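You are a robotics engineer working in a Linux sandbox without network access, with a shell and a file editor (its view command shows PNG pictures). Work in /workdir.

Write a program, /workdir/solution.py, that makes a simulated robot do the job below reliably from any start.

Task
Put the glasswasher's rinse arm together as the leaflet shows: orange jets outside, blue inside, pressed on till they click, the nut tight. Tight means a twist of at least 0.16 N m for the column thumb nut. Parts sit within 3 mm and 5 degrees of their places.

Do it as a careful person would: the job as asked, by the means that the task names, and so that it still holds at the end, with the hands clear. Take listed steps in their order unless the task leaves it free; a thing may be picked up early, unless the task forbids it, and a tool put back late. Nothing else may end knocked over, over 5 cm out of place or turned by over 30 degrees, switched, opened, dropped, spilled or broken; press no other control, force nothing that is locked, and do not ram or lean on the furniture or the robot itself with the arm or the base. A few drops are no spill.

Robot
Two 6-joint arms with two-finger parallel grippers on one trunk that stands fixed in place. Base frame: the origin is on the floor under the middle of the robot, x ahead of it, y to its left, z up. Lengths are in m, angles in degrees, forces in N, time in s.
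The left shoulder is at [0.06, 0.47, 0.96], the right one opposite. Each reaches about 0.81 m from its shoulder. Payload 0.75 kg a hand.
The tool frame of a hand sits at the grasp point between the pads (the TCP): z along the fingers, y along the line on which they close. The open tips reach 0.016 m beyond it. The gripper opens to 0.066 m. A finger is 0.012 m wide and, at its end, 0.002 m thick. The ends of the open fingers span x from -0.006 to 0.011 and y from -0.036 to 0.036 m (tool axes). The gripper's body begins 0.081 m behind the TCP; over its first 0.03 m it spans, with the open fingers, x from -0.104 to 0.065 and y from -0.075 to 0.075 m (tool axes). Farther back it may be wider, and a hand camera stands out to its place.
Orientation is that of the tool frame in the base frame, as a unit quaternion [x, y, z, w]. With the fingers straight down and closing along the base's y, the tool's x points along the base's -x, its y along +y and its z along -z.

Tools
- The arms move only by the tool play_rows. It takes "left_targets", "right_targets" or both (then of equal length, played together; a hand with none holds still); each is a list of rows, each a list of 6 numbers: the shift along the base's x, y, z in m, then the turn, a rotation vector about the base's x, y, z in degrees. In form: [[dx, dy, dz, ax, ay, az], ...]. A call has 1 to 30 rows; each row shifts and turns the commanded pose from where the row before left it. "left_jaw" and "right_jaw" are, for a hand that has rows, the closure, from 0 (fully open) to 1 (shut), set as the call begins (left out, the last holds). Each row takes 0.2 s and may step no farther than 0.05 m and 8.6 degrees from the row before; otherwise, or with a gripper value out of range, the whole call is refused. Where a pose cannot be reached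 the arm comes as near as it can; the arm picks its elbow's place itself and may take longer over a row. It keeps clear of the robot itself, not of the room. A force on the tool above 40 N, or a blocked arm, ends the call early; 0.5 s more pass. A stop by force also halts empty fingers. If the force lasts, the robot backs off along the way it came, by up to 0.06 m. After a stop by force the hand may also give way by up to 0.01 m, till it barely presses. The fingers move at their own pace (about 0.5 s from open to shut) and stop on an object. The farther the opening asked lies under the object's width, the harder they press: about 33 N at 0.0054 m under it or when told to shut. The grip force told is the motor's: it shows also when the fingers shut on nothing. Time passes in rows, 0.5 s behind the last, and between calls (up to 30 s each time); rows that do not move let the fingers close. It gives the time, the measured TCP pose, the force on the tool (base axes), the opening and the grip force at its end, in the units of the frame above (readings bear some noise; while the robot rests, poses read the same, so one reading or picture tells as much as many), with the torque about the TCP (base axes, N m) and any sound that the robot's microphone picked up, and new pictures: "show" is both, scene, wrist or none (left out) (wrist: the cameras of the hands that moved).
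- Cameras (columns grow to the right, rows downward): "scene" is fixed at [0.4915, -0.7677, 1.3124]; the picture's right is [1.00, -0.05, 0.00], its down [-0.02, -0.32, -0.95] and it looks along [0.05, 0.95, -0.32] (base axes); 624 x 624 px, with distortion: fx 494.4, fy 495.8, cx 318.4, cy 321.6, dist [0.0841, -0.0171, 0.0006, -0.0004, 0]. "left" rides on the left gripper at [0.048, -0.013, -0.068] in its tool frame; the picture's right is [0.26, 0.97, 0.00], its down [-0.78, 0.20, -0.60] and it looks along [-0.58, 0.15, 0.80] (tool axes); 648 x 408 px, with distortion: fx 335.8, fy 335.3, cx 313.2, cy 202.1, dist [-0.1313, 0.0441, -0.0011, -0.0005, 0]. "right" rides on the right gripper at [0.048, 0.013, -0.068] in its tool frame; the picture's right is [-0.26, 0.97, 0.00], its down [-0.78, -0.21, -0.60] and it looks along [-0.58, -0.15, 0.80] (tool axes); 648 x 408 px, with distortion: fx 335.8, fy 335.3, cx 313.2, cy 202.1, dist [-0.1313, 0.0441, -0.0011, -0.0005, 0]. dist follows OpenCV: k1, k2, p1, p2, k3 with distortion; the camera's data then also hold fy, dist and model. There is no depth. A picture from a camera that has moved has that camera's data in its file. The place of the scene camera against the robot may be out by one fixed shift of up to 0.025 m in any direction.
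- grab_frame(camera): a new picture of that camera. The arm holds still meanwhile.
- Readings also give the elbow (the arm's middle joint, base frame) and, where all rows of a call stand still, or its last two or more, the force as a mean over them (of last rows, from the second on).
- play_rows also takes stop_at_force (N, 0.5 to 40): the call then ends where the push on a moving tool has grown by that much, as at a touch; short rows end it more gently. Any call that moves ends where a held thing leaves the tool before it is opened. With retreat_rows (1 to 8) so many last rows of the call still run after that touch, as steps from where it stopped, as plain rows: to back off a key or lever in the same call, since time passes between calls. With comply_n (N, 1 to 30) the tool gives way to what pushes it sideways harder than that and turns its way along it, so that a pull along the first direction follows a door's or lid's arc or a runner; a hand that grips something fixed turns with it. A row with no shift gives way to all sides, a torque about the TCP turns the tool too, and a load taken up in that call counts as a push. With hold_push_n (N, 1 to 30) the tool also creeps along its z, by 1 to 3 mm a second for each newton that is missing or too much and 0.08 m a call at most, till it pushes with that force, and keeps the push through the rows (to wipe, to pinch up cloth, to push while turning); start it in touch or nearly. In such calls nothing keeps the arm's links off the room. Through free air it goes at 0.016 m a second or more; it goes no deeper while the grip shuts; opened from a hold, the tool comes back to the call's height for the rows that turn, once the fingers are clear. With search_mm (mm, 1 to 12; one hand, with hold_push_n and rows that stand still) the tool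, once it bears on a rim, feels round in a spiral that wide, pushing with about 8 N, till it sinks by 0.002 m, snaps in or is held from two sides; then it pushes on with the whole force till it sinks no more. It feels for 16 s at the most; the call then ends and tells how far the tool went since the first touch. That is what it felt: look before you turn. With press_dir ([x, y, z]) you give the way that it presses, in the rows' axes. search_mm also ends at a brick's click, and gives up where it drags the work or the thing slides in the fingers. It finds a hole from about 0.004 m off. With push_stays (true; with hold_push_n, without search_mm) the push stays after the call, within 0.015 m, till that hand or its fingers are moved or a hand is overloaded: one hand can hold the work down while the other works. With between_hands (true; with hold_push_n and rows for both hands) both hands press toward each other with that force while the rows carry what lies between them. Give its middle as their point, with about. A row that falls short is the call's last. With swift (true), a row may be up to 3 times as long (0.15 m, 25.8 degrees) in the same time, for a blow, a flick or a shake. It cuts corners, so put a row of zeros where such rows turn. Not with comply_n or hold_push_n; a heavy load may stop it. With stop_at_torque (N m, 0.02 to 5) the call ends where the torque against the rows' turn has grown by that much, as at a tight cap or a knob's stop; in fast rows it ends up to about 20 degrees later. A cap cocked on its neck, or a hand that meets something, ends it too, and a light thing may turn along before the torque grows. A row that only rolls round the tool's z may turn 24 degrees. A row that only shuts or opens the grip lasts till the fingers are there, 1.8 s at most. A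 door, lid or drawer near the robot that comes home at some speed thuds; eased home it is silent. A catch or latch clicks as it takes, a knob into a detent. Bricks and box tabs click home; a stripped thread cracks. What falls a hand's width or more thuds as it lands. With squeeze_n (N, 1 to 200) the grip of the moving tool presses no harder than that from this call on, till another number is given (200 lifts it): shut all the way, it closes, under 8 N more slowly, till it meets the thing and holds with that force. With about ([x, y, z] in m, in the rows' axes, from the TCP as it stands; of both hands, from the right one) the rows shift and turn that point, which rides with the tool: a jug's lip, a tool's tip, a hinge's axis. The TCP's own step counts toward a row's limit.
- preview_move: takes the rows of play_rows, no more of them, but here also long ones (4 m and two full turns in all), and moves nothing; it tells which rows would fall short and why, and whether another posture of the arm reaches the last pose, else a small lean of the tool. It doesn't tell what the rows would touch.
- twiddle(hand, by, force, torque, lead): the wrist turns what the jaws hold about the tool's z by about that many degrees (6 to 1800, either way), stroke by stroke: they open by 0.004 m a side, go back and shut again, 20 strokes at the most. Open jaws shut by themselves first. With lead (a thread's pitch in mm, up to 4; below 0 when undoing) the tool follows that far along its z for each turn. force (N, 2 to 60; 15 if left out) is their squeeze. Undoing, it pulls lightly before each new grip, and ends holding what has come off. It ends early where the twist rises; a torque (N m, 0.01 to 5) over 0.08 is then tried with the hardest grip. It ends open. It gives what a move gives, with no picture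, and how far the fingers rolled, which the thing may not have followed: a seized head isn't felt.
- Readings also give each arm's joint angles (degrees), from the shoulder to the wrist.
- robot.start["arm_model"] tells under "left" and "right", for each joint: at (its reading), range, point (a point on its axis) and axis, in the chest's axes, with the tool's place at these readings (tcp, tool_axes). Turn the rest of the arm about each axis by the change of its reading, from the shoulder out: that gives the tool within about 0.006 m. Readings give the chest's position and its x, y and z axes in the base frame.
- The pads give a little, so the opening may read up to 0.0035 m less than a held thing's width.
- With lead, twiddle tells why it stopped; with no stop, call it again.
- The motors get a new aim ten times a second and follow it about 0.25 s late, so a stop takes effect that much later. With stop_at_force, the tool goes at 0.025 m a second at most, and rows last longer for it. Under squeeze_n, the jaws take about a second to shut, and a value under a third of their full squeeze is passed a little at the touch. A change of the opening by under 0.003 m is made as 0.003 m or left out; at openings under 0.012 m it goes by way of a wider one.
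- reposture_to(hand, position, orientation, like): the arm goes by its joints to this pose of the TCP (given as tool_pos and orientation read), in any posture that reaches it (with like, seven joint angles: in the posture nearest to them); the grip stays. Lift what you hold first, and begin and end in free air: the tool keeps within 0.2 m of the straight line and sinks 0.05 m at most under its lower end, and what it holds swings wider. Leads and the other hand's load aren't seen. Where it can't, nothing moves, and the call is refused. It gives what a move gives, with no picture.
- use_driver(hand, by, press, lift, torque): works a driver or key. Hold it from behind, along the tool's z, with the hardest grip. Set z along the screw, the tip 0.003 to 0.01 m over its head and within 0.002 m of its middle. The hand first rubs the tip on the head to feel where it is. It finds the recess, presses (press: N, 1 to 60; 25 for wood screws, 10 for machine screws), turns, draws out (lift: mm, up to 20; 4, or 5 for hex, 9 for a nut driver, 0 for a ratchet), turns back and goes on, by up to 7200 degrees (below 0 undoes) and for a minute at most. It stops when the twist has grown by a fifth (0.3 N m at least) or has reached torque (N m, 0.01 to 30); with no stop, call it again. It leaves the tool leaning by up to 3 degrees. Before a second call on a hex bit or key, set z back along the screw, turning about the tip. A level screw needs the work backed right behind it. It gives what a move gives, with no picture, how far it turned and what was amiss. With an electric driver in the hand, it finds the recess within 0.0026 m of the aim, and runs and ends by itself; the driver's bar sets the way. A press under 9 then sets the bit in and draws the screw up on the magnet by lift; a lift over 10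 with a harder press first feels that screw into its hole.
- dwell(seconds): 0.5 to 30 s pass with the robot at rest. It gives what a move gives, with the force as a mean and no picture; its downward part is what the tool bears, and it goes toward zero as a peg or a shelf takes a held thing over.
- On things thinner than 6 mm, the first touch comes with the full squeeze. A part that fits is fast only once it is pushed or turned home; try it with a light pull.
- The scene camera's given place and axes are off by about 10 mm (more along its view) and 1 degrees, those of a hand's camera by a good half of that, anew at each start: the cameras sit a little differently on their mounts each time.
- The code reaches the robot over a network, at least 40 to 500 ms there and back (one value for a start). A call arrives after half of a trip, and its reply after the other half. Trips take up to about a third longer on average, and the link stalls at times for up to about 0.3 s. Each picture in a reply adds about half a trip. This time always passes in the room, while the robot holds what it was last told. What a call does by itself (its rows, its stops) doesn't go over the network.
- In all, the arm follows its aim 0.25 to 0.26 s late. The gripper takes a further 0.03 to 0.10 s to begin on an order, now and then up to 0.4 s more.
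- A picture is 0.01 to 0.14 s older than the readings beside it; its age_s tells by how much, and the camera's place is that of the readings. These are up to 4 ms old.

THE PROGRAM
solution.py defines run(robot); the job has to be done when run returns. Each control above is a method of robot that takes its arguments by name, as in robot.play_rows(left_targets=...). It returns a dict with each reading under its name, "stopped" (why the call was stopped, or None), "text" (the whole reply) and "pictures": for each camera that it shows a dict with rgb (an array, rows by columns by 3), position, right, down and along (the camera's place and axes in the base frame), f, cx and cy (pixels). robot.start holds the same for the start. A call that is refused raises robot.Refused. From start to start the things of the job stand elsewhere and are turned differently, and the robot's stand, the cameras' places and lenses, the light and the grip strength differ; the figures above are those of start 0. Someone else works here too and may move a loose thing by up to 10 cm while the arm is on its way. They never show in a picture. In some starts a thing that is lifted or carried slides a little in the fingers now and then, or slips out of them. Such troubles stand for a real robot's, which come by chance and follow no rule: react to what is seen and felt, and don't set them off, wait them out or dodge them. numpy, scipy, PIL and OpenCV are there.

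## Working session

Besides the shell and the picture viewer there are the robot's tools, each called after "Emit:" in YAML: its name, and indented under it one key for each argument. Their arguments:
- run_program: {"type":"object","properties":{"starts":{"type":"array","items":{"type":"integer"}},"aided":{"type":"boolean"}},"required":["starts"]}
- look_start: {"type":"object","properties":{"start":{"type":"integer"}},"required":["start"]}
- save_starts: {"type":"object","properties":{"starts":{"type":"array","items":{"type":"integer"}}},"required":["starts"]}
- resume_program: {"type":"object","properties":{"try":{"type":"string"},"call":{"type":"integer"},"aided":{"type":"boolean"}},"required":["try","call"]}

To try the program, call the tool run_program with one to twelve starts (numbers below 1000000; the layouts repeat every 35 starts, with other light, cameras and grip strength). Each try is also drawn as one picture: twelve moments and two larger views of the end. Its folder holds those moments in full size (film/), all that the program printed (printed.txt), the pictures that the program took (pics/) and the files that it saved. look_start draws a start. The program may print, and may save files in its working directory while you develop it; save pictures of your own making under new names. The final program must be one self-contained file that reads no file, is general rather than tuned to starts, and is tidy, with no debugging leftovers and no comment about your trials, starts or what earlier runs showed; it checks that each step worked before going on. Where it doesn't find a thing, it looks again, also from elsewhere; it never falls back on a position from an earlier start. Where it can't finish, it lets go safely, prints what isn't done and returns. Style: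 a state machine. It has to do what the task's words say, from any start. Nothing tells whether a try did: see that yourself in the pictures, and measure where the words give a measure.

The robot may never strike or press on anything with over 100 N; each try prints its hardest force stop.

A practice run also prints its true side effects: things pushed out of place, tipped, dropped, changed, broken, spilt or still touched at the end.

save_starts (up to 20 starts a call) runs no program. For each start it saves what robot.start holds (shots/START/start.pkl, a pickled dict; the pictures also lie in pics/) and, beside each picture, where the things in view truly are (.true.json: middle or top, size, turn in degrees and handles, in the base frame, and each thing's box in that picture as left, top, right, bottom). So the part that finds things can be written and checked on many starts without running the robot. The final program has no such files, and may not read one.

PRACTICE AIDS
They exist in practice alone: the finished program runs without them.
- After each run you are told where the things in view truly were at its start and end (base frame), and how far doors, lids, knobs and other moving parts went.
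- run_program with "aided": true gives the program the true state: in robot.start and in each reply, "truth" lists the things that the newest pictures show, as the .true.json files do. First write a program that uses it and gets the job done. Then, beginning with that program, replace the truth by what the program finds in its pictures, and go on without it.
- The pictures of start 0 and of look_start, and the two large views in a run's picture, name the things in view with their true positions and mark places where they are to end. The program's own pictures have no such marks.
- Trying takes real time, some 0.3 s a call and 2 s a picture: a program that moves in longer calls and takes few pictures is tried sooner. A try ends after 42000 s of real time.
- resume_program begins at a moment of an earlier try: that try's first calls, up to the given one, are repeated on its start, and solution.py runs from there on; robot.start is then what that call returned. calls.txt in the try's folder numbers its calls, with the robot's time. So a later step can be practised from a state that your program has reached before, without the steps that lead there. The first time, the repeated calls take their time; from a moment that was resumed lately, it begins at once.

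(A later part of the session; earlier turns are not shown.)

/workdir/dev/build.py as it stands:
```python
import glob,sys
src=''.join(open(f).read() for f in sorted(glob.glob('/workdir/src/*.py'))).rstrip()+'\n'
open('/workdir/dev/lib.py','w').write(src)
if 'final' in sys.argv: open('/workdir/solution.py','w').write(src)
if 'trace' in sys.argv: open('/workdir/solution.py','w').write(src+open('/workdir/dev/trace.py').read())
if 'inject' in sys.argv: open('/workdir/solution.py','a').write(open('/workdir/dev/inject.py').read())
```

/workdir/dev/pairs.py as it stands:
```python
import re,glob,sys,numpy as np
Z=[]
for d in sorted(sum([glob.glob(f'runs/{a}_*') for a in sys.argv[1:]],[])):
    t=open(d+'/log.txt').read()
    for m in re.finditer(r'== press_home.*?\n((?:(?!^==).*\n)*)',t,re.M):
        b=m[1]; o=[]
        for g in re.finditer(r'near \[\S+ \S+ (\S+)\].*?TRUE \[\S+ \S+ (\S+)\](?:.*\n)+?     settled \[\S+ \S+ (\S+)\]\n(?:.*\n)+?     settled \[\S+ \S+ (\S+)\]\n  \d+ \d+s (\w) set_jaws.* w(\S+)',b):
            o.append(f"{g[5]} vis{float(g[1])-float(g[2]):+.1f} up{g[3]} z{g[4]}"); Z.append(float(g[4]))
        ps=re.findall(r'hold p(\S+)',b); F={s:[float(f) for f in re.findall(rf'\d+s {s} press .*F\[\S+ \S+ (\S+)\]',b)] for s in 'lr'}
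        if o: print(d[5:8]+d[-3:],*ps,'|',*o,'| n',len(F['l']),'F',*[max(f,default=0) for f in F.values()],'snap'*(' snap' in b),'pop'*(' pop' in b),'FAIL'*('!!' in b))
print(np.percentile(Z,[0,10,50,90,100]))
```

```bash
cd /workdir; cp final_030.py solution.py; rm -rf src_034; cp -r src src_034; python dev/judge.py 034 | cut -c1-200; python dev/pairs.py 034; python dev/hits.py 034; for s in 762 403; do grep -n -B14 -e "SETBACK the thumb" -e "SETBACK the left" runs/034_start$s/log.txt | cut -c1-190; done
```

```text
034_start403 ring 1/954 arm 0/973 collar 0/991 nut 0/1004 jets 124/988 125/988 64/988 66/988 @0s snap 4 pop 0 thud 0 crack 0 tau ['-0.364'] tip 2 pairs 1
034_start411 ring 0/954 arm 1/973 collar 1/991 nut 0/1004 jets 124/988 125/988 65/988 66/988 @0s snap 4 pop 0 thud 0 crack 0 tau ['-0.321'] tip 5 pairs 1
034_start719 ring 0/954 arm 1/973 collar 0/991 nut 0/1004 jets 124/988 125/988 64/988 66/988 @0s snap 4 pop 0 thud 0 crack 0 tau ['-0.303'] tip 1 pairs 1
034_start740 ring 0/954 arm 1/973 collar 1/991 nut 0/1004 jets 125/988 125/988 65/988 65/988 @0s snap 4 pop 0 thud 0 crack 0 tau ['-0.308'] tip 3 pairs 2
034_start741 ring 1/954 arm 1/973 collar 0/991 nut 0/1004 jets 124/988 126/988 64/988 66/988 @0s snap 4 pop 0 thud 0 crack 0 tau ['-0.368'] tip 3 pairs 1
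034_start742 ring 0/954 arm 0/973 collar 0/991 nut 0/1004 jets 124/988 126/988 65/988 65/988 @0s snap 4 pop 0 thud 0 crack 0 tau ['-0.356'] tip 3 pairs 1
034_start743 ring 0/954 arm 0/973 collar 0/991 nut 0/1004 jets 125/988 125/988 64/988 65/988 @0s snap 4 pop 0 thud 0 crack 0 tau ['-0.359'] tip 3 pairs 1
034_start744 ring 0/954 arm 0/973 collar 1/991 nut 0/1004 jets 125/988 125/988 64/988 65/988 @0s snap 4 pop 0 thud 0 crack 0 tau ['-0.347'] tip 1 pairs 0
034_start745 ring 1/954 arm 0/973 collar 1/991 nut 0/1004 jets 125/988 125/988 65/988 65/988 @0s snap 4 pop 0 thud 0 crack 0 tau ['-0.319'] tip 3 pairs 1
034_start762 ring 1/954 arm 0/973 collar 1/991 nut 0/1004 jets 124/988 126/988 64/988 66/988 @0s snap 4 pop 0 thud 0 crack 0 tau ['-0.330'] tip 1 pairs 2
034403 15 -7 | r vis+0.2 up-2.3 z-1.1 l vis+0.2 up-0.8 z-3.2 | n 6 F 27.0 24.0 snap  
034411 38 -7 | r vis-0.2 up-0.8 z-1.6 l vis+0.0 up-1.9 z-0.7 | n 7 F 24.0 24.0 snap  
034719 23 -15 | r vis-1.1 up-1.6 z-1.5 l vis-0.3 up-2.7 z-2.5 | n 6 F 26.0 27.0 snap  
034740 15 -15 | r vis+1.5 up-6.5 z0.0 l vis-0.1 up1.1 z-7.0 | n 7 F 38.0 26.0 snap  FAIL
034740 15 -7 | r vis-0.3 up-6.3 z-1.9 l vis+1.7 up6.4 z-3.0 | n 3 F 25.0 16.0 snap  
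034741 23 -15 | r vis+0.9 up-2.1 z-2.4 l vis+2.1 up-1.9 z-1.8 | n 5 F 19.0 15.0 snap  
034742 23 -7 | r vis-0.5 up-2.5 z-1.6 l vis+2.1 up-3.1 z0.2 | n 7 F 35.0 29.0 snap  
034743 7 -7 | r vis+2.1 up-0.8 z-6.9 l vis+0.7 up-1.2 z-6.3 | n 5 F 24.0 25.0 snap  
034745 15 -7 | r vis+0.8 up-0.6 z-4.2 l vis+1.2 up0.1 z-0.7 | n 4 F 18.0 25.0 snap  
034762 23 -7 | r vis+2.6 up-5.6 z-1.7 l vis-0.4 up-4.2 z-2.4 | n 7 F 22.0 24.0 snap  FAIL
034762 23 -0 | r vis+1.4 up-1.3 z5.0 l vis-0.4 up-1.7 z-0.1 | n 6 F 24.0 30.0 snap  
[-7.   -6.09 -1.75 -0.01  5.  ]
0.065 thr 2.5 on 20 [-3.3 -1.9 -1.3 -0.4  0.3] tilts [ 0  1  5 11  3] last step [0.9 1.6 2. ]
  highest on [('034743', 0.3, -0.3), ('034741', -0.4, -0.6), ('034744', -0.4, -0.6), ('034403', -0.6, -0.4), ('034403', -0.7, -0.3), ('034740', -0.7, -0.3), ('034743', -0.8, -0.2), ('034744', -1.1, 0.1)]
  off 034_start403 read 5.0 over 6.3 tilt 2 steps 3 last 0.8 dz 0.0
  off 034_start740 read 7.1 over 8.3 tilt 2 steps 2 last 0.9 dz -0.1
0.125 thr -1.2 on 20 [-7.6 -5.6 -4.1 -1.9 -1.5] tilts [ 0  0  0 16  4] last step [0.9 1.9 3.8]
  highest on [('034762', -1.5, -3.5), ('034719', -1.9, -2.1), ('034743', -2.8, -1.2), ('034740', -2.9, -1.1), ('034403', -3.0, -1.0), ('034742', -3.2, -2.8), ('034741', -3.6, -1.4), ('034744', -3.7, -0.3)]
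  off 034_start745 read -0.6 over 8.7 tilt 4 steps 4 last 0.3 dz 1.6
  off 034_start762 read 7.6 over 8.5 tilt 3 steps 2 last 0.7 dz -4.6
  off 034_start762 read 1.1 over 7.7 tilt 4 steps 4 last 0.7 dz -1.1
557-  308 657s l travel    r5 [586.6 65.8 957.4] F[1 -2 5] w31.6   
558-     near [617.2 64.8 904.0] t0.0 d [0.2 -0.3 -0.3 0.0 0.0 -0.0] s0.71 n77   TRUE [620 69 905] y-15 t180
559-  309 659s l glide     r4 [609.8 66.3 923.4] F[-16 15 0] w31.6   
560-  310 660s l settle    r2 [611.1 65.3 923.6] F[-16 16 -1] w31.6   
561-  311 662s l settle    r2 [611.1 65.3 923.5] F[-3 4 2] w31.6   
562-     settled [1.4 0.5 -1.9]
563-  312 663s l glide     r2 [610.7 65.4 917.0] F[7 -9 7] w31.3   
564-  313 664s l settle    r2 [610.6 65.5 917.0] F[8 -10 5] w31.3   
565-  314 666s l settle    r2 [610.7 65.6 917.0] F[0 -0 2] w31.3   
566-  315 667s l settle    r2 [609.8 65.6 917.1] F[-10 11 1] w31.6   
567-     settled [0.0 0.9 0.7]
568-  316 669s l set_jaws  r3 [608.6 65.5 917.5] F[-14 17 -1] w24.4   
569-  317 670s l glide     r1 [606.1 64.2 921.4] F[-2 4 -6] w24.4   
570-  318 671s l glide     r6 [602.3 67.7 929.2] F[-16 16 -1] w24.4 stopped in row 4 (left hand): the force on the tool passed its limit at 40 N (the readings are from after the stop); the c
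571:!! SETBACK the left hand's move ended early (stopped in row 4 (left hand): the force on the tool passed its limit at 40 N (the readings are from after the stop); the commanded pose is no
--
627-  347 736s r park      r28 [297.3 -467.8 1164.3] F[6 2 6] w49.6   
628-  348 740s l travel    r12 [328.6 204.5 987.9] F[-9 7 -2] w66.1   
629-     find thumb nut True [311.8 201.4 906.4] t0.0 h0 s0.80 c0.92   TRUE [313 203 907] y-81 t0
630-== pick thumb nut t=740 cpu=64
631-     PICK left cost 1.9 hold p-0 at [312 201 906] yaw -0 pitch -0 open 46 q[-47 8 108 3 64 -45] seat None room 0
632-  349 742s l travel    r4 [313.0 202.8 968.2] F[8 -10 1] w46.1   
633-     near [312.6 201.4 904.5] t0.0 d [0.8 0.0 -2.0 0.0 0.0 -0.0] s0.69 n76   TRUE [313 203 907] y-81 t0
634-  350 744s l glide     r4 [312.0 202.1 923.7] F[2 -1 4] w46.1   
635-     settled [-1.0 0.8 0.2]
636-  351 746s l glide     r2 [312.9 201.2 916.0] F[2 -2 12] w45.5   
637-     settled [-0.1 -0.2 1.5]
638-  352 747s l set_jaws  r3 [312.8 200.8 915.9] F[2 -4 12] w28.4   
639-  353 748s l glide     r1 [312.9 201.1 924.4] F[2 -1 -8] w28.4   
640-  354 751s l glide     r6 [312.2 200.9 969.5] F[1 -1 1] w0.0 stopped in row 5 (left hand): the held thing left the tool; the commanded pose is now the measured one  
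641:!! SETBACK the thumb nut slipped out of the left hand
517-  279 554s l travel    r16 [320.2 70.2 987.1] F[-9 12 -3] w66.1   
518-     find thumb nut True [309.4 83.3 906.3] t0.0 h0 s0.78 c0.91   TRUE [310 81 907] y-145 t0
519-== pick thumb nut t=554 cpu=61
520-     PICK left cost 1.2 hold p-0 at [309 83 906] yaw -30 pitch -0 open 46 q[-57 23 85 -2 69 -31] seat None room 0
521-  280 556s l travel    r4 [312.2 83.9 965.0] F[10 -15 1] w46.0   
522-     near [308.8 83.3 906.8] t0.0 d [-0.6 0.1 0.5 -0.0 0.0 -0.0] s0.63 n77   TRUE [310 81 907] y-145 t0
523-  281 558s l glide     r4 [310.1 82.9 928.1] F[1 -1 4] w46.0   
524-     settled [0.9 -0.2 2.2]
525-  282 559s l glide     r3 [311.2 83.2 918.1] F[-0 -2 5] w46.0   
526-  283 560s l settle    r2 [309.8 82.6 916.0] F[2 -2 4] w46.0   
527-     settled [0.6 -0.5 -0.9]
528-  284 561s l set_jaws  r3 [309.7 82.6 915.6] F[3 -5 7] w28.9   
529-  285 562s l glide     r1 [309.6 83.1 921.3] F[1 -1 -7] w28.9   
530-  286 564s l glide     r7 [310.4 82.5 965.3] F[3 -3 2] w0.0 stopped in row 5 (left hand): the held thing left the tool; the commanded pose is now the measured one  
531:!! SETBACK the thumb nut slipped out of the left hand
```

```bash
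cd /workdir && ls && diff -rq src src_034; cd dev && python build.py final && python unused.py; awk 'length>120' ../solution.py | wc -l; wc -l ../solution.py
```

```text
ck
data
dev
final_030.py
pics
runs
shots
solution.py
src
src_020
src_021
src_023
src_025
src_027
src_028
src_029
src_030
src_034
start0
unused def run 2615
unused local eye in edges 751
0
2626 ../solution.py
```

```bash
cd /workdir && cp solution.py final_035.py && sed -n 1,700p solution.py
```

```text
"""Puts the glasswasher's rinse arm together as the leaflet shows."""
import collections
import functools
import itertools
import math

import cv2
import numpy as np
from scipy.optimize import least_squares
from scipy.spatial.transform import Rotation

cv2.setNumThreads(1)
MM = 0.001
DEG = math.pi / 180


# ------------------------------------------------------------------ geometry

UP = np.array([0.0, 0.0, 1.0])
FINGERS_DOWN = np.diag([-1.0, 1.0, -1.0])


def rot_x(a):
    c, s = math.cos(a), math.sin(a)
    return np.array([[1, 0, 0], [0, c, -s], [0, s, c]])


def rot_y(a):
    c, s = math.cos(a), math.sin(a)
    return np.array([[c, 0, s], [0, 1, 0], [-s, 0, c]])


def rot_z(a):
    c, s = math.cos(a), math.sin(a)
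    return np.array([[c, -s, 0], [s, c, 0], [0, 0, 1]])


def rot_of(vector):
    return cv2.Rodrigues(np.asarray(vector, float).reshape(3, 1))[0]


def vector_of(rotation):
    return Rotation.from_matrix(rotation).as_rotvec()


def unit(v):
    return v / (np.linalg.norm(v, axis=-1, keepdims=True) + 1e-12)


def angle_between(a, b):
    return math.acos(np.clip(unit(np.asarray(a, float)) @ unit(np.asarray(b, float)), -1, 1))


def heading(v):
    return math.atan2(v[1], v[0])


def level(angle):
    return np.array([math.cos(angle), math.sin(angle), 0.0])


def turn_onto(a, b):
    """The smallest rotation that takes direction a to direction b."""
    axis = np.cross(a, b)
    if np.linalg.norm(axis) < 1e-9:
        axis = np.cross(a, [1, 0, 0] if abs(unit(a)[0]) < 0.9 else [0, 1, 0])
    return rot_of(unit(axis) * angle_between(a, b))


def frame(rotation=None, position=(0, 0, 0)):
    pose = np.eye(4)
    if rotation is not None:
        pose[:3, :3] = rotation
    pose[:3, 3] = position
    return pose


def inverse(pose):
    return frame(pose[:3, :3].T, -pose[:3, :3].T @ pose[:3, 3])


def carry(pose, points):
    return np.asarray(points) @ pose[:3, :3].T + pose[:3, 3]


def shifted(poses, shift):
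    moved = np.array(poses, float)
    moved[..., :3, 3] += shift
    return moved


def nudged(pose, step):
    """The pose after a shift (step[:3]) and a turn (step[3:]) about its own origin, both in outer axes."""
    return frame(rot_of(step[3:6]) @ pose[:3, :3], pose[:3, 3] + step[:3])


def step_between(a, b):
    return np.r_[b[:3, 3] - a[:3, 3], vector_of(b[:3, :3] @ a[:3, :3].T)]


def attitude(yaw, pitch=0.0, roll=0.0):
    """Fingers down with the camera looking along yaw, then raised that way by pitch and sideways by roll."""
    return rot_z(yaw) @ rot_y(-pitch) @ rot_x(roll) @ FINGERS_DOWN


def slopes_of(function, x, steps):
    """A function's value and its Jacobian, by forward differences."""
    value = function(x)
    return value, np.stack([(function(x + d) - value) / d.sum() for d in np.diag(steps)], -1)


def newton_step(residuals, x, steps):
    value, slopes = slopes_of(residuals, x, steps)
    return x - steps * np.linalg.lstsq(slopes * steps, value, rcond=None)[0]


# ------------------------------------------------------------------ the arms' kinematics

SHOULDERS = {'left': np.array([0.06, 0.47, 0.96]), 'right': np.array([0.06, -0.47, 0.96])}
UPPER_ARM = np.array([0.05955, 0.0, 0.3])
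FOREARM = 0.3
WRIST_TO_TCP = 0.1998
JOINT_MIN = np.radians([-170, -100, 20, -150, 8, -168])
JOINT_MAX = np.radians([170, 68, 170, 150, 124.5, 168])


def chain(side, q):
    """The tool's pose, and a point on and the direction of each joint's axis."""
    waist = rot_z(q[0])
    upper = waist @ rot_y(q[1])
    fore = upper @ rot_y(q[2])
    rolled = fore @ rot_z(q[3])
    hand = rolled @ rot_y(q[4])
    shoulder = SHOULDERS[side]
    elbow = shoulder + upper @ UPPER_ARM
    wrist = elbow + FOREARM * fore[:, 2]
    tool = frame(hand @ rot_z(q[5]), wrist + WRIST_TO_TCP * hand[:, 2])
    points = np.array([shoulder, shoulder, elbow, elbow, wrist, wrist])
    axes = np.array([UP, upper[:, 1], fore[:, 1], fore[:, 2], hand[:, 1], hand[:, 2]])
    return tool, points, axes


def forward(side, q):
    return chain(side, q)[0]


def jacobian(side, q, point=(0, 0, 0)):
    tool, points, axes = chain(side, q)
    return np.vstack([np.cross(axes, carry(tool, point) - points).T, axes.T])


def solve_joints(side, poses):
    """Elbow-up joint angles for a tool pose or an array of them; NaN where the wrist is out of reach."""
    x, y, z = np.moveaxis(poses[..., :3, 3] - WRIST_TO_TCP * poses[..., :3, 2] - SHOULDERS[side], -1, 0)
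    upper, kink = math.hypot(UPPER_ARM[0], UPPER_ARM[2]), math.atan2(UPPER_ARM[0], UPPER_ARM[2])
    cosine = (x * x + y * y + z * z - upper ** 2 - FOREARM ** 2) / (2 * upper * FOREARM)
    bend = np.arccos(np.where(np.abs(cosine) <= 1, cosine, np.nan))
    waist = np.arctan2(y, x)
    lean = np.arctan2(np.hypot(x, y), z) - np.arctan2(FOREARM * np.sin(bend), upper + FOREARM * cosine)
    cw, sw, cf, sf = (f(a)[..., None] for a in (waist, lean + bend) for f in (np.cos, np.sin))
    outward = cw * poses[..., 0, :3] + sw * poses[..., 1, :3]
    wx, wz = cf * outward - sf * poses[..., 2, :3], sf * outward + cf * poses[..., 2, :3]
    wy = cw * poses[..., 1, :3] - sw * poses[..., 0, :3]
    return np.stack([waist, lean - kink, bend + kink, np.arctan2(wy[..., 2], wx[..., 2]),
                     np.arccos(np.clip(wz[..., 2], -1, 1)), np.arctan2(wz[..., 1], -wz[..., 0])], -1)


# ------------------------------------------------------------------ pictures

OTHER, GREEN, WOOD, PALE, BLUE, ORANGE, RED = range(7)


def colours_of(rgb):
    """The colour of each pixel. Warm tones are pale, wood or orange by their saturation against the top's."""
    hue, saturation, value = cv2.split(cv2.cvtColor(cv2.GaussianBlur(rgb, (0, 0), 1.0), cv2.COLOR_RGB2HSV))
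    warm = (hue >= 7) & (hue <= 32) & (value >= 70)
    wood = np.median(np.r_[saturation[warm & (saturation > 60)][::20], np.full(100, 105)])
    tests = {GREEN: (hue >= 55) & (hue <= 99) & (saturation >= 35) & (value >= 35),
             PALE: (saturation < 0.55 * wood) & (value >= 60),
             WOOD: warm & (saturation <= wood + 38),
             ORANGE: warm,
             BLUE: (hue >= 100) & (hue <= 125) & (saturation >= 70) & (value >= 40),
             RED: ((hue < 7) | (hue >= 170)) & (saturation >= 90) & (value >= 40)}
    return np.select(list(tests.values()), list(tests), OTHER).astype(np.uint8)


class View:
    """A hand camera's picture, with the joint readings and the opening at which it was taken."""

    def __init__(self, hand, picture):
        self.hand = hand
        self.q = hand.q.copy()
        self.opening = hand.opening
        self.rgb = np.ascontiguousarray(picture['rgb'][:, :, :3])
        self.size = np.array(self.rgb.shape[1::-1])
        self.focal = np.array([picture['f'], picture.get('fy', picture['f'])], float)
        self.centre = np.array([picture['cx'], picture['cy']], float)
        self.lens = np.array(picture.get('dist', np.zeros(5)), float)
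        self.locate()

    def locate(self):
        self.tool = self.hand.pose_at(self.q)
        self.camera = self.tool @ self.hand.mount

    @property
    def eye(self):
        return self.camera[:3, 3]

    def hidden(self):
        return finger_mask(self, 3)

    def colours(self):
        return colours_of(self.rgb)

    def tones(self):
        return cv2.GaussianBlur(self.rgb.astype(np.int16) * 16, (0, 0), 0.6)

    def grain(self):
        """The edges' directions as vectors of twice their angle, blurred, with weak and strong edges nearly alike."""
        gx, gy = (cv2.Sobel(self.tones, cv2.CV_32F, *order, scale=1 / 128) for order in ((1, 0), (0, 1)))
        doubled = np.dstack([(gx * gx - gy * gy).sum(2), 2 * (gx * gy).sum(2)])
        power = np.linalg.norm(doubled, axis=2, keepdims=True)
        doubled *= (self.hidden == 0)[..., None] * 1000 / (power + 150)
        return cv2.GaussianBlur(doubled, (0, 0), 1.5).astype(np.int16)

    def pixels(self, local):
        """Pixels of points in camera axes; far outside the picture for points that the lens can't see."""
        depth = np.maximum(local[..., 2], 1e-4)
        x, y = local[..., 0] / depth, local[..., 1] / depth
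        r2 = x * x + y * y
        shrink = np.sqrt(np.minimum(1, 2.6 / (r2 + 1e-12)))
        x, y, r2 = x * shrink, y * shrink, np.minimum(r2, 2.6)
        k1, k2, p1, p2, k3 = self.lens
        radial = 1 + r2 * (k1 + r2 * (k2 + r2 * k3))
        bent = np.stack([x * radial + 2 * p1 * x * y + p2 * (r2 + 2 * x * x),
                         y * radial + p1 * (r2 + 2 * y * y) + 2 * p2 * x * y], -1)
        return bent * self.focal + self.centre

    def project(self, points):
        return self.pixels((np.asarray(points) - self.eye) @ self.camera[:3, :3])

    def local_rays(self, uv):
        matrix = np.array([[self.focal[0], 0, self.centre[0]], [0, self.focal[1], self.centre[1]], [0, 0, 1]])
        flat = cv2.undistortPointsIter(np.asarray(uv, float).reshape(-1, 1, 2), matrix, self.lens,
                                       None, None, (cv2.TERM_CRITERIA_COUNT, 12, 0)).reshape(-1, 2)
        return np.c_[flat, np.ones(len(flat))]

    def on_plane(self, uv, height):
        rays = self.local_rays(uv) @ self.camera[:3, :3].T
        return self.eye + rays * ((height - self.eye[2]) / np.minimum(rays[:, 2], -1e-3))[:, None]

    def inside(self, uv, margin=2):
        return np.all((uv >= margin) & (uv <= self.size - 1 - margin), -1)


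def sample(image, uv):
    """Bilinear samples of an image at an array of pixels."""
    flat = np.asarray(uv, np.float32).reshape(-1, 2)
    count = len(flat)
    grid = np.zeros((count // 1000 + 1, 1000, 2), np.float32)
    grid.reshape(-1, 2)[:count] = flat
    values = cv2.remap(image, grid, None, cv2.INTER_LINEAR, borderMode=cv2.BORDER_REPLICATE)
    return values.reshape((-1,) + image.shape[2:])[:count].reshape(uv.shape[:-1] + image.shape[2:])


def edge_strengths(view, uv, normals, reach):
    """How sharply the colour changes along each normal, at whole pixels from -reach to reach."""
    across = np.arange(-reach - 0.5, reach + 1)[None, :, None] * normals[:, None, :]
    along = (normals[:, ::-1] * [-1, 1])[:, None, :]
    colours = sum(sample(view.tones, uv[:, None, :] + across + k * along) for k in (-1.2, 0, 1.2)) / 48
    return np.linalg.norm(np.diff(colours, axis=1), axis=2)


def nearest_edges(strengths, spread):
    """Per row the offset of the strongest edge near the middle, and its strength."""
    reach = strengths.shape[1] // 2
    inner = strengths[:, 1:-1]
    peaks = (inner >= strengths[:, :-2]) & (inner >= strengths[:, 2:])
    offsets = np.arange(1 - reach, reach)
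    best = (np.sqrt(inner) * peaks * np.exp(-0.5 * (offsets / spread) ** 2)).argmax(1)
    rows = np.arange(len(best))
    a, b, c = (strengths[rows, best + k] for k in range(3))
    fraction = np.clip(0.5 * (c - a) / np.maximum(2 * b - a - c, 1e-6), -0.5, 0.5)
    return offsets[best] + fraction, b * peaks[rows, best]


# ------------------------------------------------------------------ one arm with its hand and camera

FULL_OPENING = 0.066
# Each joint rests somewhere in a band round its command: friction sets the width, weight the middle.
LAG_HALF_BAND = np.radians([0.12, 0.55, 0.42, 0.2, 0.21, 0.18])
LAG_MIDDLE = np.radians([0.0, -0.7, -0.35, 0.0, -0.1, 0.0])
LAG_PER_TORQUE = np.radians([0.25, 0.3, 0.34, 1.6, 0.65, 2.2])
SAG_AT_REST = np.radians([0.0, -0.6, -0.33, 0.0, -0.1, 0.0])
ROW_TURN = 8.2 * DEG
ROLL_TURN = 23 * DEG


class Setback(Exception):
    """A step didn't work out; the job goes on from a safe place."""


def nominal_mount(side):
    s = 1 if side == 'left' else -1
    axes = np.array([[0.2565 * s, 0.9665, 0], [-0.776, 0.2058 * s, -0.5965], [-0.5765, 0.153 * s, 0.8026]]).T
    return frame(Rotation.from_matrix(axes).as_matrix(), [0.0475, -0.013 * s, -0.0675])


def lifted(q, angle):
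    """The joint readings with the whole arm raised at its shoulder."""
    return q - np.eye(6)[1] * angle


class Hand:
    """Takes true poses in the base frame and turns them into rows for the robot."""

    def __init__(self, rig, side, start):
        self.rig, self.side = rig, side
        self.set_errors(np.zeros(15))
        self.read(start)
        self.middle = LAG_MIDDLE.copy()
        self.sense = np.zeros(6)
        self.load = None
        self.shunned = []
        self.recover_command()

    def set_errors(self, errors):
        """Six joint offsets, the shift of the arm's foot, and the shift and turn of the camera on its mount."""
        self.errors = np.array(errors)
        self.mount = nominal_mount(self.side) @ frame(rot_of(errors[12:15]), errors[9:12])

    def read(self, reply):
        q = np.radians(reply[self.side + '_joint angles'])[[0, 1, 3, 4, 5, 6]]
        if self.side == 'left':
            q = q * [-1, 1, 1, -1, 1, -1]
        told = frame(Rotation.from_quat(reply[self.side + '_orientation']).as_matrix(), reply[self.side + '_tool_pos'])
        weights = np.array([1 / (0.08 * MM)] * 3 + [1 / (0.05 * DEG)] * 3)
        system = np.vstack([jacobian(self.side, q) * weights[:, None], np.eye(6) / (0.035 * DEG)])
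        misfit = np.r_[step_between(forward(self.side, q), told) * weights, np.zeros(6)]
        self.q = q + np.linalg.lstsq(system, misfit, rcond=None)[0]
        self.opening = float(reply[self.side + '_gripper_width'])
        self.force = np.array(reply[self.side + '_force'], float)
        _, points, axes = chain(self.side, self.q)
        self.torques = np.cross(axes, points[4] - points) @ self.force + axes @ reply[self.side + '_moment']

    def recover_command(self):
        """Works out from the motors' torques where the robot holds its command, as after a stop."""
        self.command = self.q + SAG_AT_REST - LAG_PER_TORQUE * self.torques

    def pose_at(self, q):
        return shifted(forward(self.side, q + self.errors[:6]), self.errors[6:9])

    @property
    def pose(self):
        return self.pose_at(self.q)

    @property
    def tied(self):
        """Whether the hand holds a part that sits on its seat."""
        return bool(self.load and self.load.part.mounted)

    def joints_for(self, poses):
        """Joint readings at which the tool truly has a pose, or each of some poses; NaN where out of reach."""
        q = solve_joints(self.side, shifted(poses, -self.errors[6:9])) - self.errors[:6]
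        return np.where(np.all((q >= JOINT_MIN) & (q <= JOINT_MAX), -1, keepdims=True), q, np.nan)

    def commands_along(self, path):
        """Commands that make the joints follow a path, allowing for the friction band of each."""
        commands, last = [], self.q
        lag = self.command - self.q
        for q in path:
            moving = np.abs(q - last) > 0.05 * DEG
            self.sense = np.where(moving, np.sign(q - last), self.sense)
            lag = np.where(moving, self.middle + self.sense * LAG_HALF_BAND, lag)
            last = np.where(moving, q, last)
            commands.append(last + lag)
< truncated lines 381-411 >
...                   np.linalg.norm(steps[:, 3:], axis=1).max() / (0.95 * ROW_TURN))
        return list(np.linspace(start, goal, max(1, math.ceil(rows)) + 1)[1:])

    def path_straight(self, goal, start=None, speed=0.1):
        """Joint readings along a straight move of the tool; None if any of it is out of reach."""
        start = self.pose if start is None else start
        step = step_between(start, goal)
        rows = max(1, math.ceil(max(np.linalg.norm(step[:3]) / (0.2 * speed), np.linalg.norm(step[3:]) / ROW_TURN)))
        path = [self.joints_for(nudged(start, step * (k + 1) / rows)) for k in range(rows)]
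        return None if np.isnan(path).any() else path

    def path_up(self, rise):
        return self.path_straight(shifted(self.pose, UP * rise)) or self.path_by_joints(lifted(self.q, rise / 0.4))


class Rig:
    """The robot's two arms: sends their calls, keeps their readings and counts the jets that are heard to latch."""

    def __init__(self, robot):
        self.robot = robot
        self.reply = robot.start
        self.latched = 0
        self.hands = {side: Hand(self, side, robot.start) for side in SHOULDERS}

    def call(self, control, **arguments):
        try:
            self.reply = getattr(self.robot, control)(**arguments)
        except self.robot.Refused as refusal:
            raise Setback(f'the robot refused a move ({refusal})') from refusal
        heard = str(self.reply.get('heard'))
        self.latched += heard.count('snap') + heard.count('click') - heard.count('pop')
        for hand in self.hands.values():
            if hand.side + '_tool_pos' in self.reply:
                hand.read(self.reply)
        return self.reply

    def view(self, hand):
        return View(hand, self.reply['pictures'][hand.side])

    def fell_short(self):
        return bool(self.reply.get('stopped')) or 'out of reach' in self.reply['text']

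    def play(self, commands, openings=None, rest=0, look=False, **options):
        """Plays each hand's commands (a dict by hand) together; False if the robot ended the move early."""
        plans = {hand: hand.rows_for(path) for hand, path in commands.items()}
        length = max(len(rows) for rows, _ in plans.values()) + rest
        for first in range(0, length, 30):
            count = min(30, length - first)
            arguments = dict(options)
            for hand, (rows, ends) in plans.items():
                arguments[hand.side + '_targets'] = (rows[first:first + count] + [[0.0] * 6] * count)[:count]
                if openings and hand in openings:
                    arguments[hand.side + '_jaw'] = float(np.clip(1 - openings[hand] / FULL_OPENING, 0, 1))
            if look and first + count == length:
                arguments['show'] = 'wrist'
            self.call('play_rows', **arguments)
            if self.fell_short():
                for hand in plans:
                    hand.recover_command()
                return False
            for hand, (_, ends) in plans.items():
                if ends:
                    hand.command = ends[min(first + count, len(ends)) - 1]
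        return True

    def take_command(self, hand):
        """Tells the robot anew where to hold a hand, so that both agree on it. Only in free air."""
        tool = forward(hand.side, hand.command)
        try:
            self.call('reposture_to', hand=hand.side, position=tool[:3, 3].tolist(),
                      orientation=Rotation.from_matrix(tool[:3, :3]).as_quat().tolist(),
                      like=list(self.reply[hand.side + '_joint angles']))
        except Setback:
            hand.recover_command()

    def follow(self, paths, free=True, **options):
        """Moves each hand's joints along its path (a dict by hand)."""
        before = {hand: (path[-2] if len(path) > 1 else hand.q) for hand, path in paths.items() if path}
        done = self.play({hand: hand.commands_along(path) for hand, path in paths.items()}, **options)
        if done and free:
            for hand, q in before.items():
                hand.learn_lag(q)
        return done


# ------------------------------------------------------------------ self-calibration

TABLE = 0.9
BOARD_THICKNESS = 0.012
BOARD = TABLE + BOARD_THICKNESS
ERROR_SPREAD = np.r_[np.radians([1.0, 0.3, 0.3, 1.8, 1.8, 1.5]), [0.001] * 3, [0.006] * 3, [0.5 * DEG] * 3]

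# One finger in tool axes, y counted outward from the inner face of its tip.
FINGER_TIP = np.array([[8.1, 0, 15.8], [-1.3, -0.1, 15.55], [8.5, 2.2, 15.2], [-1.3, 2.2, 15.2]]) * MM
FINGER_KNUCKLE = np.array([[19.1, 6.05, -39.2], [-21.66, 5.59, -40], [18.96, 25.41, -37.33], [-21, 25, -38]]) * MM
FINGER_ROOT = np.array([[28, 6.4, -48], [-25, 6.5, -49], [28, 28, -46], [-25, 28, -46],
                        [32, 8, -62], [-30, 8, -64], [32, 32, -62], [-30, 32, -62]]) * MM
FINGER_EDGES = [(FINGER_TIP[0], FINGER_TIP[1], np.linspace(0.15, 0.85, 8)),
                (FINGER_TIP[1], FINGER_KNUCKLE[1], np.linspace(0.04, 0.85, 20)),
                (np.array([7.92, 0.75, 18.46]) * MM, FINGER_KNUCKLE[2], np.linspace(0.09, 0.85, 20))]


def both_fingers(points, opening):
    return [(points + [0, opening / 2, 0]) * [1, sign, 1] for sign in (-1, 1)]


def draw_fingers(mask, view, tool, opening):
    for piece in (np.vstack([FINGER_TIP, FINGER_KNUCKLE]), np.vstack([FINGER_KNUCKLE, FINGER_ROOT])):
        for corners in both_fingers(piece, opening):
            corners = carry(tool, corners)
            between = corners[:, None, None] + np.linspace(0, 1, 6)[:, None] * (corners - corners[:, None])[:, :, None]
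            cv2.fillConvexPoly(mask, cv2.convexHull(np.round(view.project(between.reshape(-1, 3))).astype(np.int32)), 1)


def finger_mask(view, margin):
    mask = np.zeros(view.rgb.shape[:2], np.uint8)
    draw_fingers(mask, view, view.tool, view.opening)
    return cv2.dilate(mask, cv2.getStructuringElement(cv2.MORPH_ELLIPSE, (2 * margin + 1,) * 2))


def finger_outline(opening):
    """Points on the open fingers' outline in tool axes, and their neighbours along it."""
    outlines = (np.vstack([a + (t[:, None] + ahead) * (b - a) for a, b, t in FINGER_EDGES]) for ahead in (0, 0.01))
    return [np.vstack(both_fingers(outline, opening)) for outline in outlines]


def find_finger_edges(hand, views):
    """Where the open fingers' outline lies in a hand's pictures; moves the camera's mount to match it."""
    view = views[0]
    points, ahead = finger_outline(view.opening)

    def outline(error, pts=points):
        return view.pixels(carry(inverse(nominal_mount(hand.side) @ frame(rot_of(error[3:]), error[:3])), pts))

    def normals(error):
        uv = outline(error)
        across = unit(outline(error, ahead) - uv)[:, ::-1] * [-1, 1]
        outward = uv.reshape(2, -1, 2) - uv.reshape(2, -1, 2).mean(1, keepdims=True)
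        return across * np.sign((across * outward.reshape(-1, 2)).sum(1))[:, None]

    bare = np.mean([np.isin(v.colours, (GREEN, WOOD)) * v.rgb.max(2) for v in views], axis=0, dtype=np.float32)
    bare = cv2.GaussianBlur(np.minimum(bare, 100), (0, 0), 4)
    slope = np.dstack([cv2.Sobel(bare, cv2.CV_32F, 1, 0), cv2.Sobel(bare, cv2.CV_32F, 0, 1)])
    shifts = np.array(list(itertools.product(np.arange(-18, 19, 1.5), np.arange(-18, 19, 1.5), range(-27, 28, 3)))) * MM
    local = carry(inverse(nominal_mount(hand.side)), points)
    normal = normals(np.zeros(6))
    scores = np.concatenate([(sample(slope, view.pixels(local - part[:, None])) * normal).sum((1, 2))
                             for part in np.array_split(shifts, 16)])
    error = np.r_[shifts[scores.argmax()], 0, 0, 0]
    for reach in (12, 6, 3):
        uv, normal = outline(error), normals(error)
        strengths = np.median([edge_strengths(v, uv, normal, reach) for v in views], axis=0)
        offset, strength = nearest_edges(strengths, 0.7 * reach)
        good = (strength > 5) & view.inside(uv, reach)
        found = uv + offset[:, None] * normal
        error = least_squares(lambda e: np.r_[((outline(e) - found) * normal).sum(1)[good], e / ERROR_SPREAD[9:]],
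                              error, loss='soft_l1', f_scale=0.5, x_scale=MM).x
    hand.set_errors(np.r_[hand.errors[:9], error])
    return lambda e: ((outline(e) - found) * normal).sum(1)[good]


def top_down(view, xs, ys, height):
    """The pixel that shows each point of a level grid, and whether it lies in the picture."""
    grid = np.stack([*np.meshgrid(xs, ys, indexing='ij'), np.full((len(xs), len(ys)), height)], -1).astype(np.float32)
    local = (grid - view.eye.astype(np.float32)) @ view.camera[:3, :3].astype(np.float32)
    uv = view.pixels(local).astype(np.float32)
    return uv, view.inside(uv) & (local[..., 2] > 0.02)


def surface_features(view):
    """Marks in the grain of the board and the top: their rays, heights, rough places and descriptors."""
    pitch, height = 0.9 * MM, (TABLE + BOARD) / 2
    middle = view.on_plane([view.size / 2], height)[0]
    xs, ys = (middle[k] + np.arange(-0.27, 0.27, pitch) for k in (0, 1))
    uv, seen = top_down(view, xs, ys, height)
    seen &= sample(finger_mask(view, 6), uv) == 0
    rgb = sample(view.rgb, uv)
    colours = colours_of(rgb)
    green, wood = (cv2.erode(((colours == c) & seen).astype(np.uint8), np.ones((9, 9))) for c in (GREEN, WOOD))
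    usable = (green | wood).astype(np.float32)
    light = np.log(rgb.mean(2, dtype=np.float32) + 10)
    around = cv2.GaussianBlur(light * usable, (0, 0), 8) / (cv2.GaussianBlur(usable, (0, 0), 8) + 1e-4)
    grain = (128 + 127 * np.tanh(cv2.GaussianBlur((light - around) * usable, (0, 0), 0.6) * 14)).astype(np.uint8)
    sift = cv2.SIFT_create(contrastThreshold=0.012, edgeThreshold=14)
    marks = {k.pt: k for k in sift.detect(grain, cv2.erode(green | wood, np.ones((5, 5)))) if k.size < 16}
    marks = sorted(marks.values(), key=lambda k: -k.response * k.size)[:1100]
    if len(marks) < 10:
        return None
    for k in marks:
        k.angle = 0
    marks, descriptors = sift.compute(grain, marks)
    at = np.array([k.pt for k in marks])
    places = np.c_[xs[0] + at[:, 1] * pitch, ys[0] + at[:, 0] * pitch, np.full(len(at), height)]
    heights = np.where(green[tuple(np.round(at[:, ::-1]).astype(int).T)], BOARD, TABLE)
    return (places - view.eye) @ view.camera[:3, :3], heights, descriptors


def drop_to(camera, rays, heights):
    world = np.einsum('...ij,...j->...i', camera[..., :3, :3], rays)
    return camera[..., :3, 3] + world * ((heights - camera[..., 2, 3]) / world[..., 2])[..., None]


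def match_features(views, features, gate):
    """Pairs of marks that show the same spot: both views' numbers, both rays and the spot's height."""
    places = [f and drop_to(v.camera, f[0], f[1])[:, :2].astype(np.float32) for v, f in zip(views, features)]
    matches = []
    for a, b in itertools.combinations([k for k, f in enumerate(features) if f], 2):
        (rays_a, heights_a, marks_a), (rays_b, heights_b, marks_b) = features[a], features[b]
        apart = np.hypot(*(places[a][:, None, k] - places[b][:, k] for k in (0, 1)))
        cost = (marks_a ** 2).sum(1)[:, None] + (marks_b ** 2).sum(1) - 2 * marks_a @ marks_b.T
        cost[(apart > 0.05) | (heights_a[:, None] != heights_b)] = 1e9
        best, two = cost.argmin(1), np.partition(cost, 1, axis=1)[:, :2]
        rows = np.arange(len(best))
        keep = (two[:, 0] < 0.75 * two[:, 1]) & (two[:, 0] < 320 ** 2) & (cost.argmin(0)[best] == rows)
        ia = rows[keep & (apart[rows, best] < gate)]
        if len(ia) >= 8:
            agree = cv2.estimateAffine2D(places[a][ia] / MM, places[b][best[ia]] / MM, ransacReprojThreshold=3)[1]
            ia = ia[agree.ravel() > 0]
        if len(ia) >= 8:
            matches.append((np.full(len(ia), a), np.full(len(ia), b), rays_a[ia], rays_b[best[ia]], heights_a[ia]))
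    return [np.concatenate(column) for column in zip(*matches)]


def calibrate(hands, views):
    """Finds the joints' offsets and the cameras' mounts from overlapping pictures of the level top and board.

    Returns how well the pictures then agree (pixels) and how many matched marks the worse-off hand has.
    """
    finger_misfits = [find_finger_edges(h, [v for v in views if v.hand is h]) for h in hands]
    for view in views:
        view.locate()
    features = [surface_features(v) for v in views]

    def adopt(x):
        for k, hand in enumerate(hands):
            hand.set_errors(x[15 * k:15 * k + 15] + x[-1] * np.eye(15)[8])
        for v in views:
            v.locate()

    def transfer(x):
        adopt(x)
        cameras = np.array([v.camera for v in views])
        spot = drop_to(cameras[first], first_rays, heights)
        local = np.einsum('nji,nj->ni', cameras[second, :3, :3], spot - cameras[second, :3, 3])
        return (local[:, :2] / local[:, 2:] - second_rays[:, :2] / second_rays[:, 2:]) * views[0].focal

    def residuals(x):
        fingers = [misfit(x[15 * k + 9:15 * k + 15]) / 0.5 for k, misfit in enumerate(finger_misfits)]
        return np.r_[(transfer(x) * weights[:, None]).ravel(), np.concatenate(fingers), x / spread]

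    spread = np.r_[ERROR_SPREAD, ERROR_SPREAD, 0.01]
    x = np.r_[hands[0].errors, hands[1].errors, 0]
    misfit = np.zeros(0)
    for gate, scales in ((0.05, (20, 8, 4, 2)), (0.008, (2, 1.2, 1.0))):
        matches = match_features(views, features, gate)
        if not matches:
            return math.inf, 0
        first, second, first_rays, second_rays, heights = matches
        for scale in scales:
            misfit = np.linalg.norm(transfer(x), axis=1)
            weights = 1 / np.hypot(1, misfit / scale) / max(1.2, scale / 2)
            x = newton_step(residuals, x, spread / 1000)
        misfit = np.linalg.norm(transfer(x), axis=1)
    counts = [sum(views[a].hand is h or views[b].hand is h for a, b in zip(first, second)) for h in hands]
    return float(np.median(misfit)), min(counts)


# ------------------------------------------------------------------ the parts' shapes

SOFT = 'soft'
SIGHT_STEPS = np.r_[0.6, 1.2, 2, 3, 4.5, 6, 8, 10:50:3, 50:130:6] * MM


class Turned:
    """A round piece, from the (radius, height) corners of its section in mm, bottom first and outside second.

    A soft corner shows as an edge only where it is part of the outline.
    """

    def __init__(self, corners):
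        self.corners = np.array([c[:2] for c in corners], float) * MM
        self.soft = [len(c) > 2 for c in corners]
        self.outward = unit(np.roll(self.corners, -1, 0) - self.corners)[:, ::-1] * [1, -1]
        self.rims = [self.rim(r, z, int(np.clip(r / (0.4 * MM), 10, 56))) for r, z in self.corners]
        self.cell = 0.1 * MM
        self.first = np.array([0, self.corners[:, 1].min()]) - 8 * self.cell
        cells = np.round((self.corners - self.first) / self.cell).astype(np.int32)
        cells[self.corners[:, 0] == 0, 0] = 0
        section = cv2.fillPoly(np.zeros(cells.max(0)[::-1] + 9, np.uint8), [cells], 1)
        self.core = cv2.erode(section, np.ones((5, 5))) > 0
```

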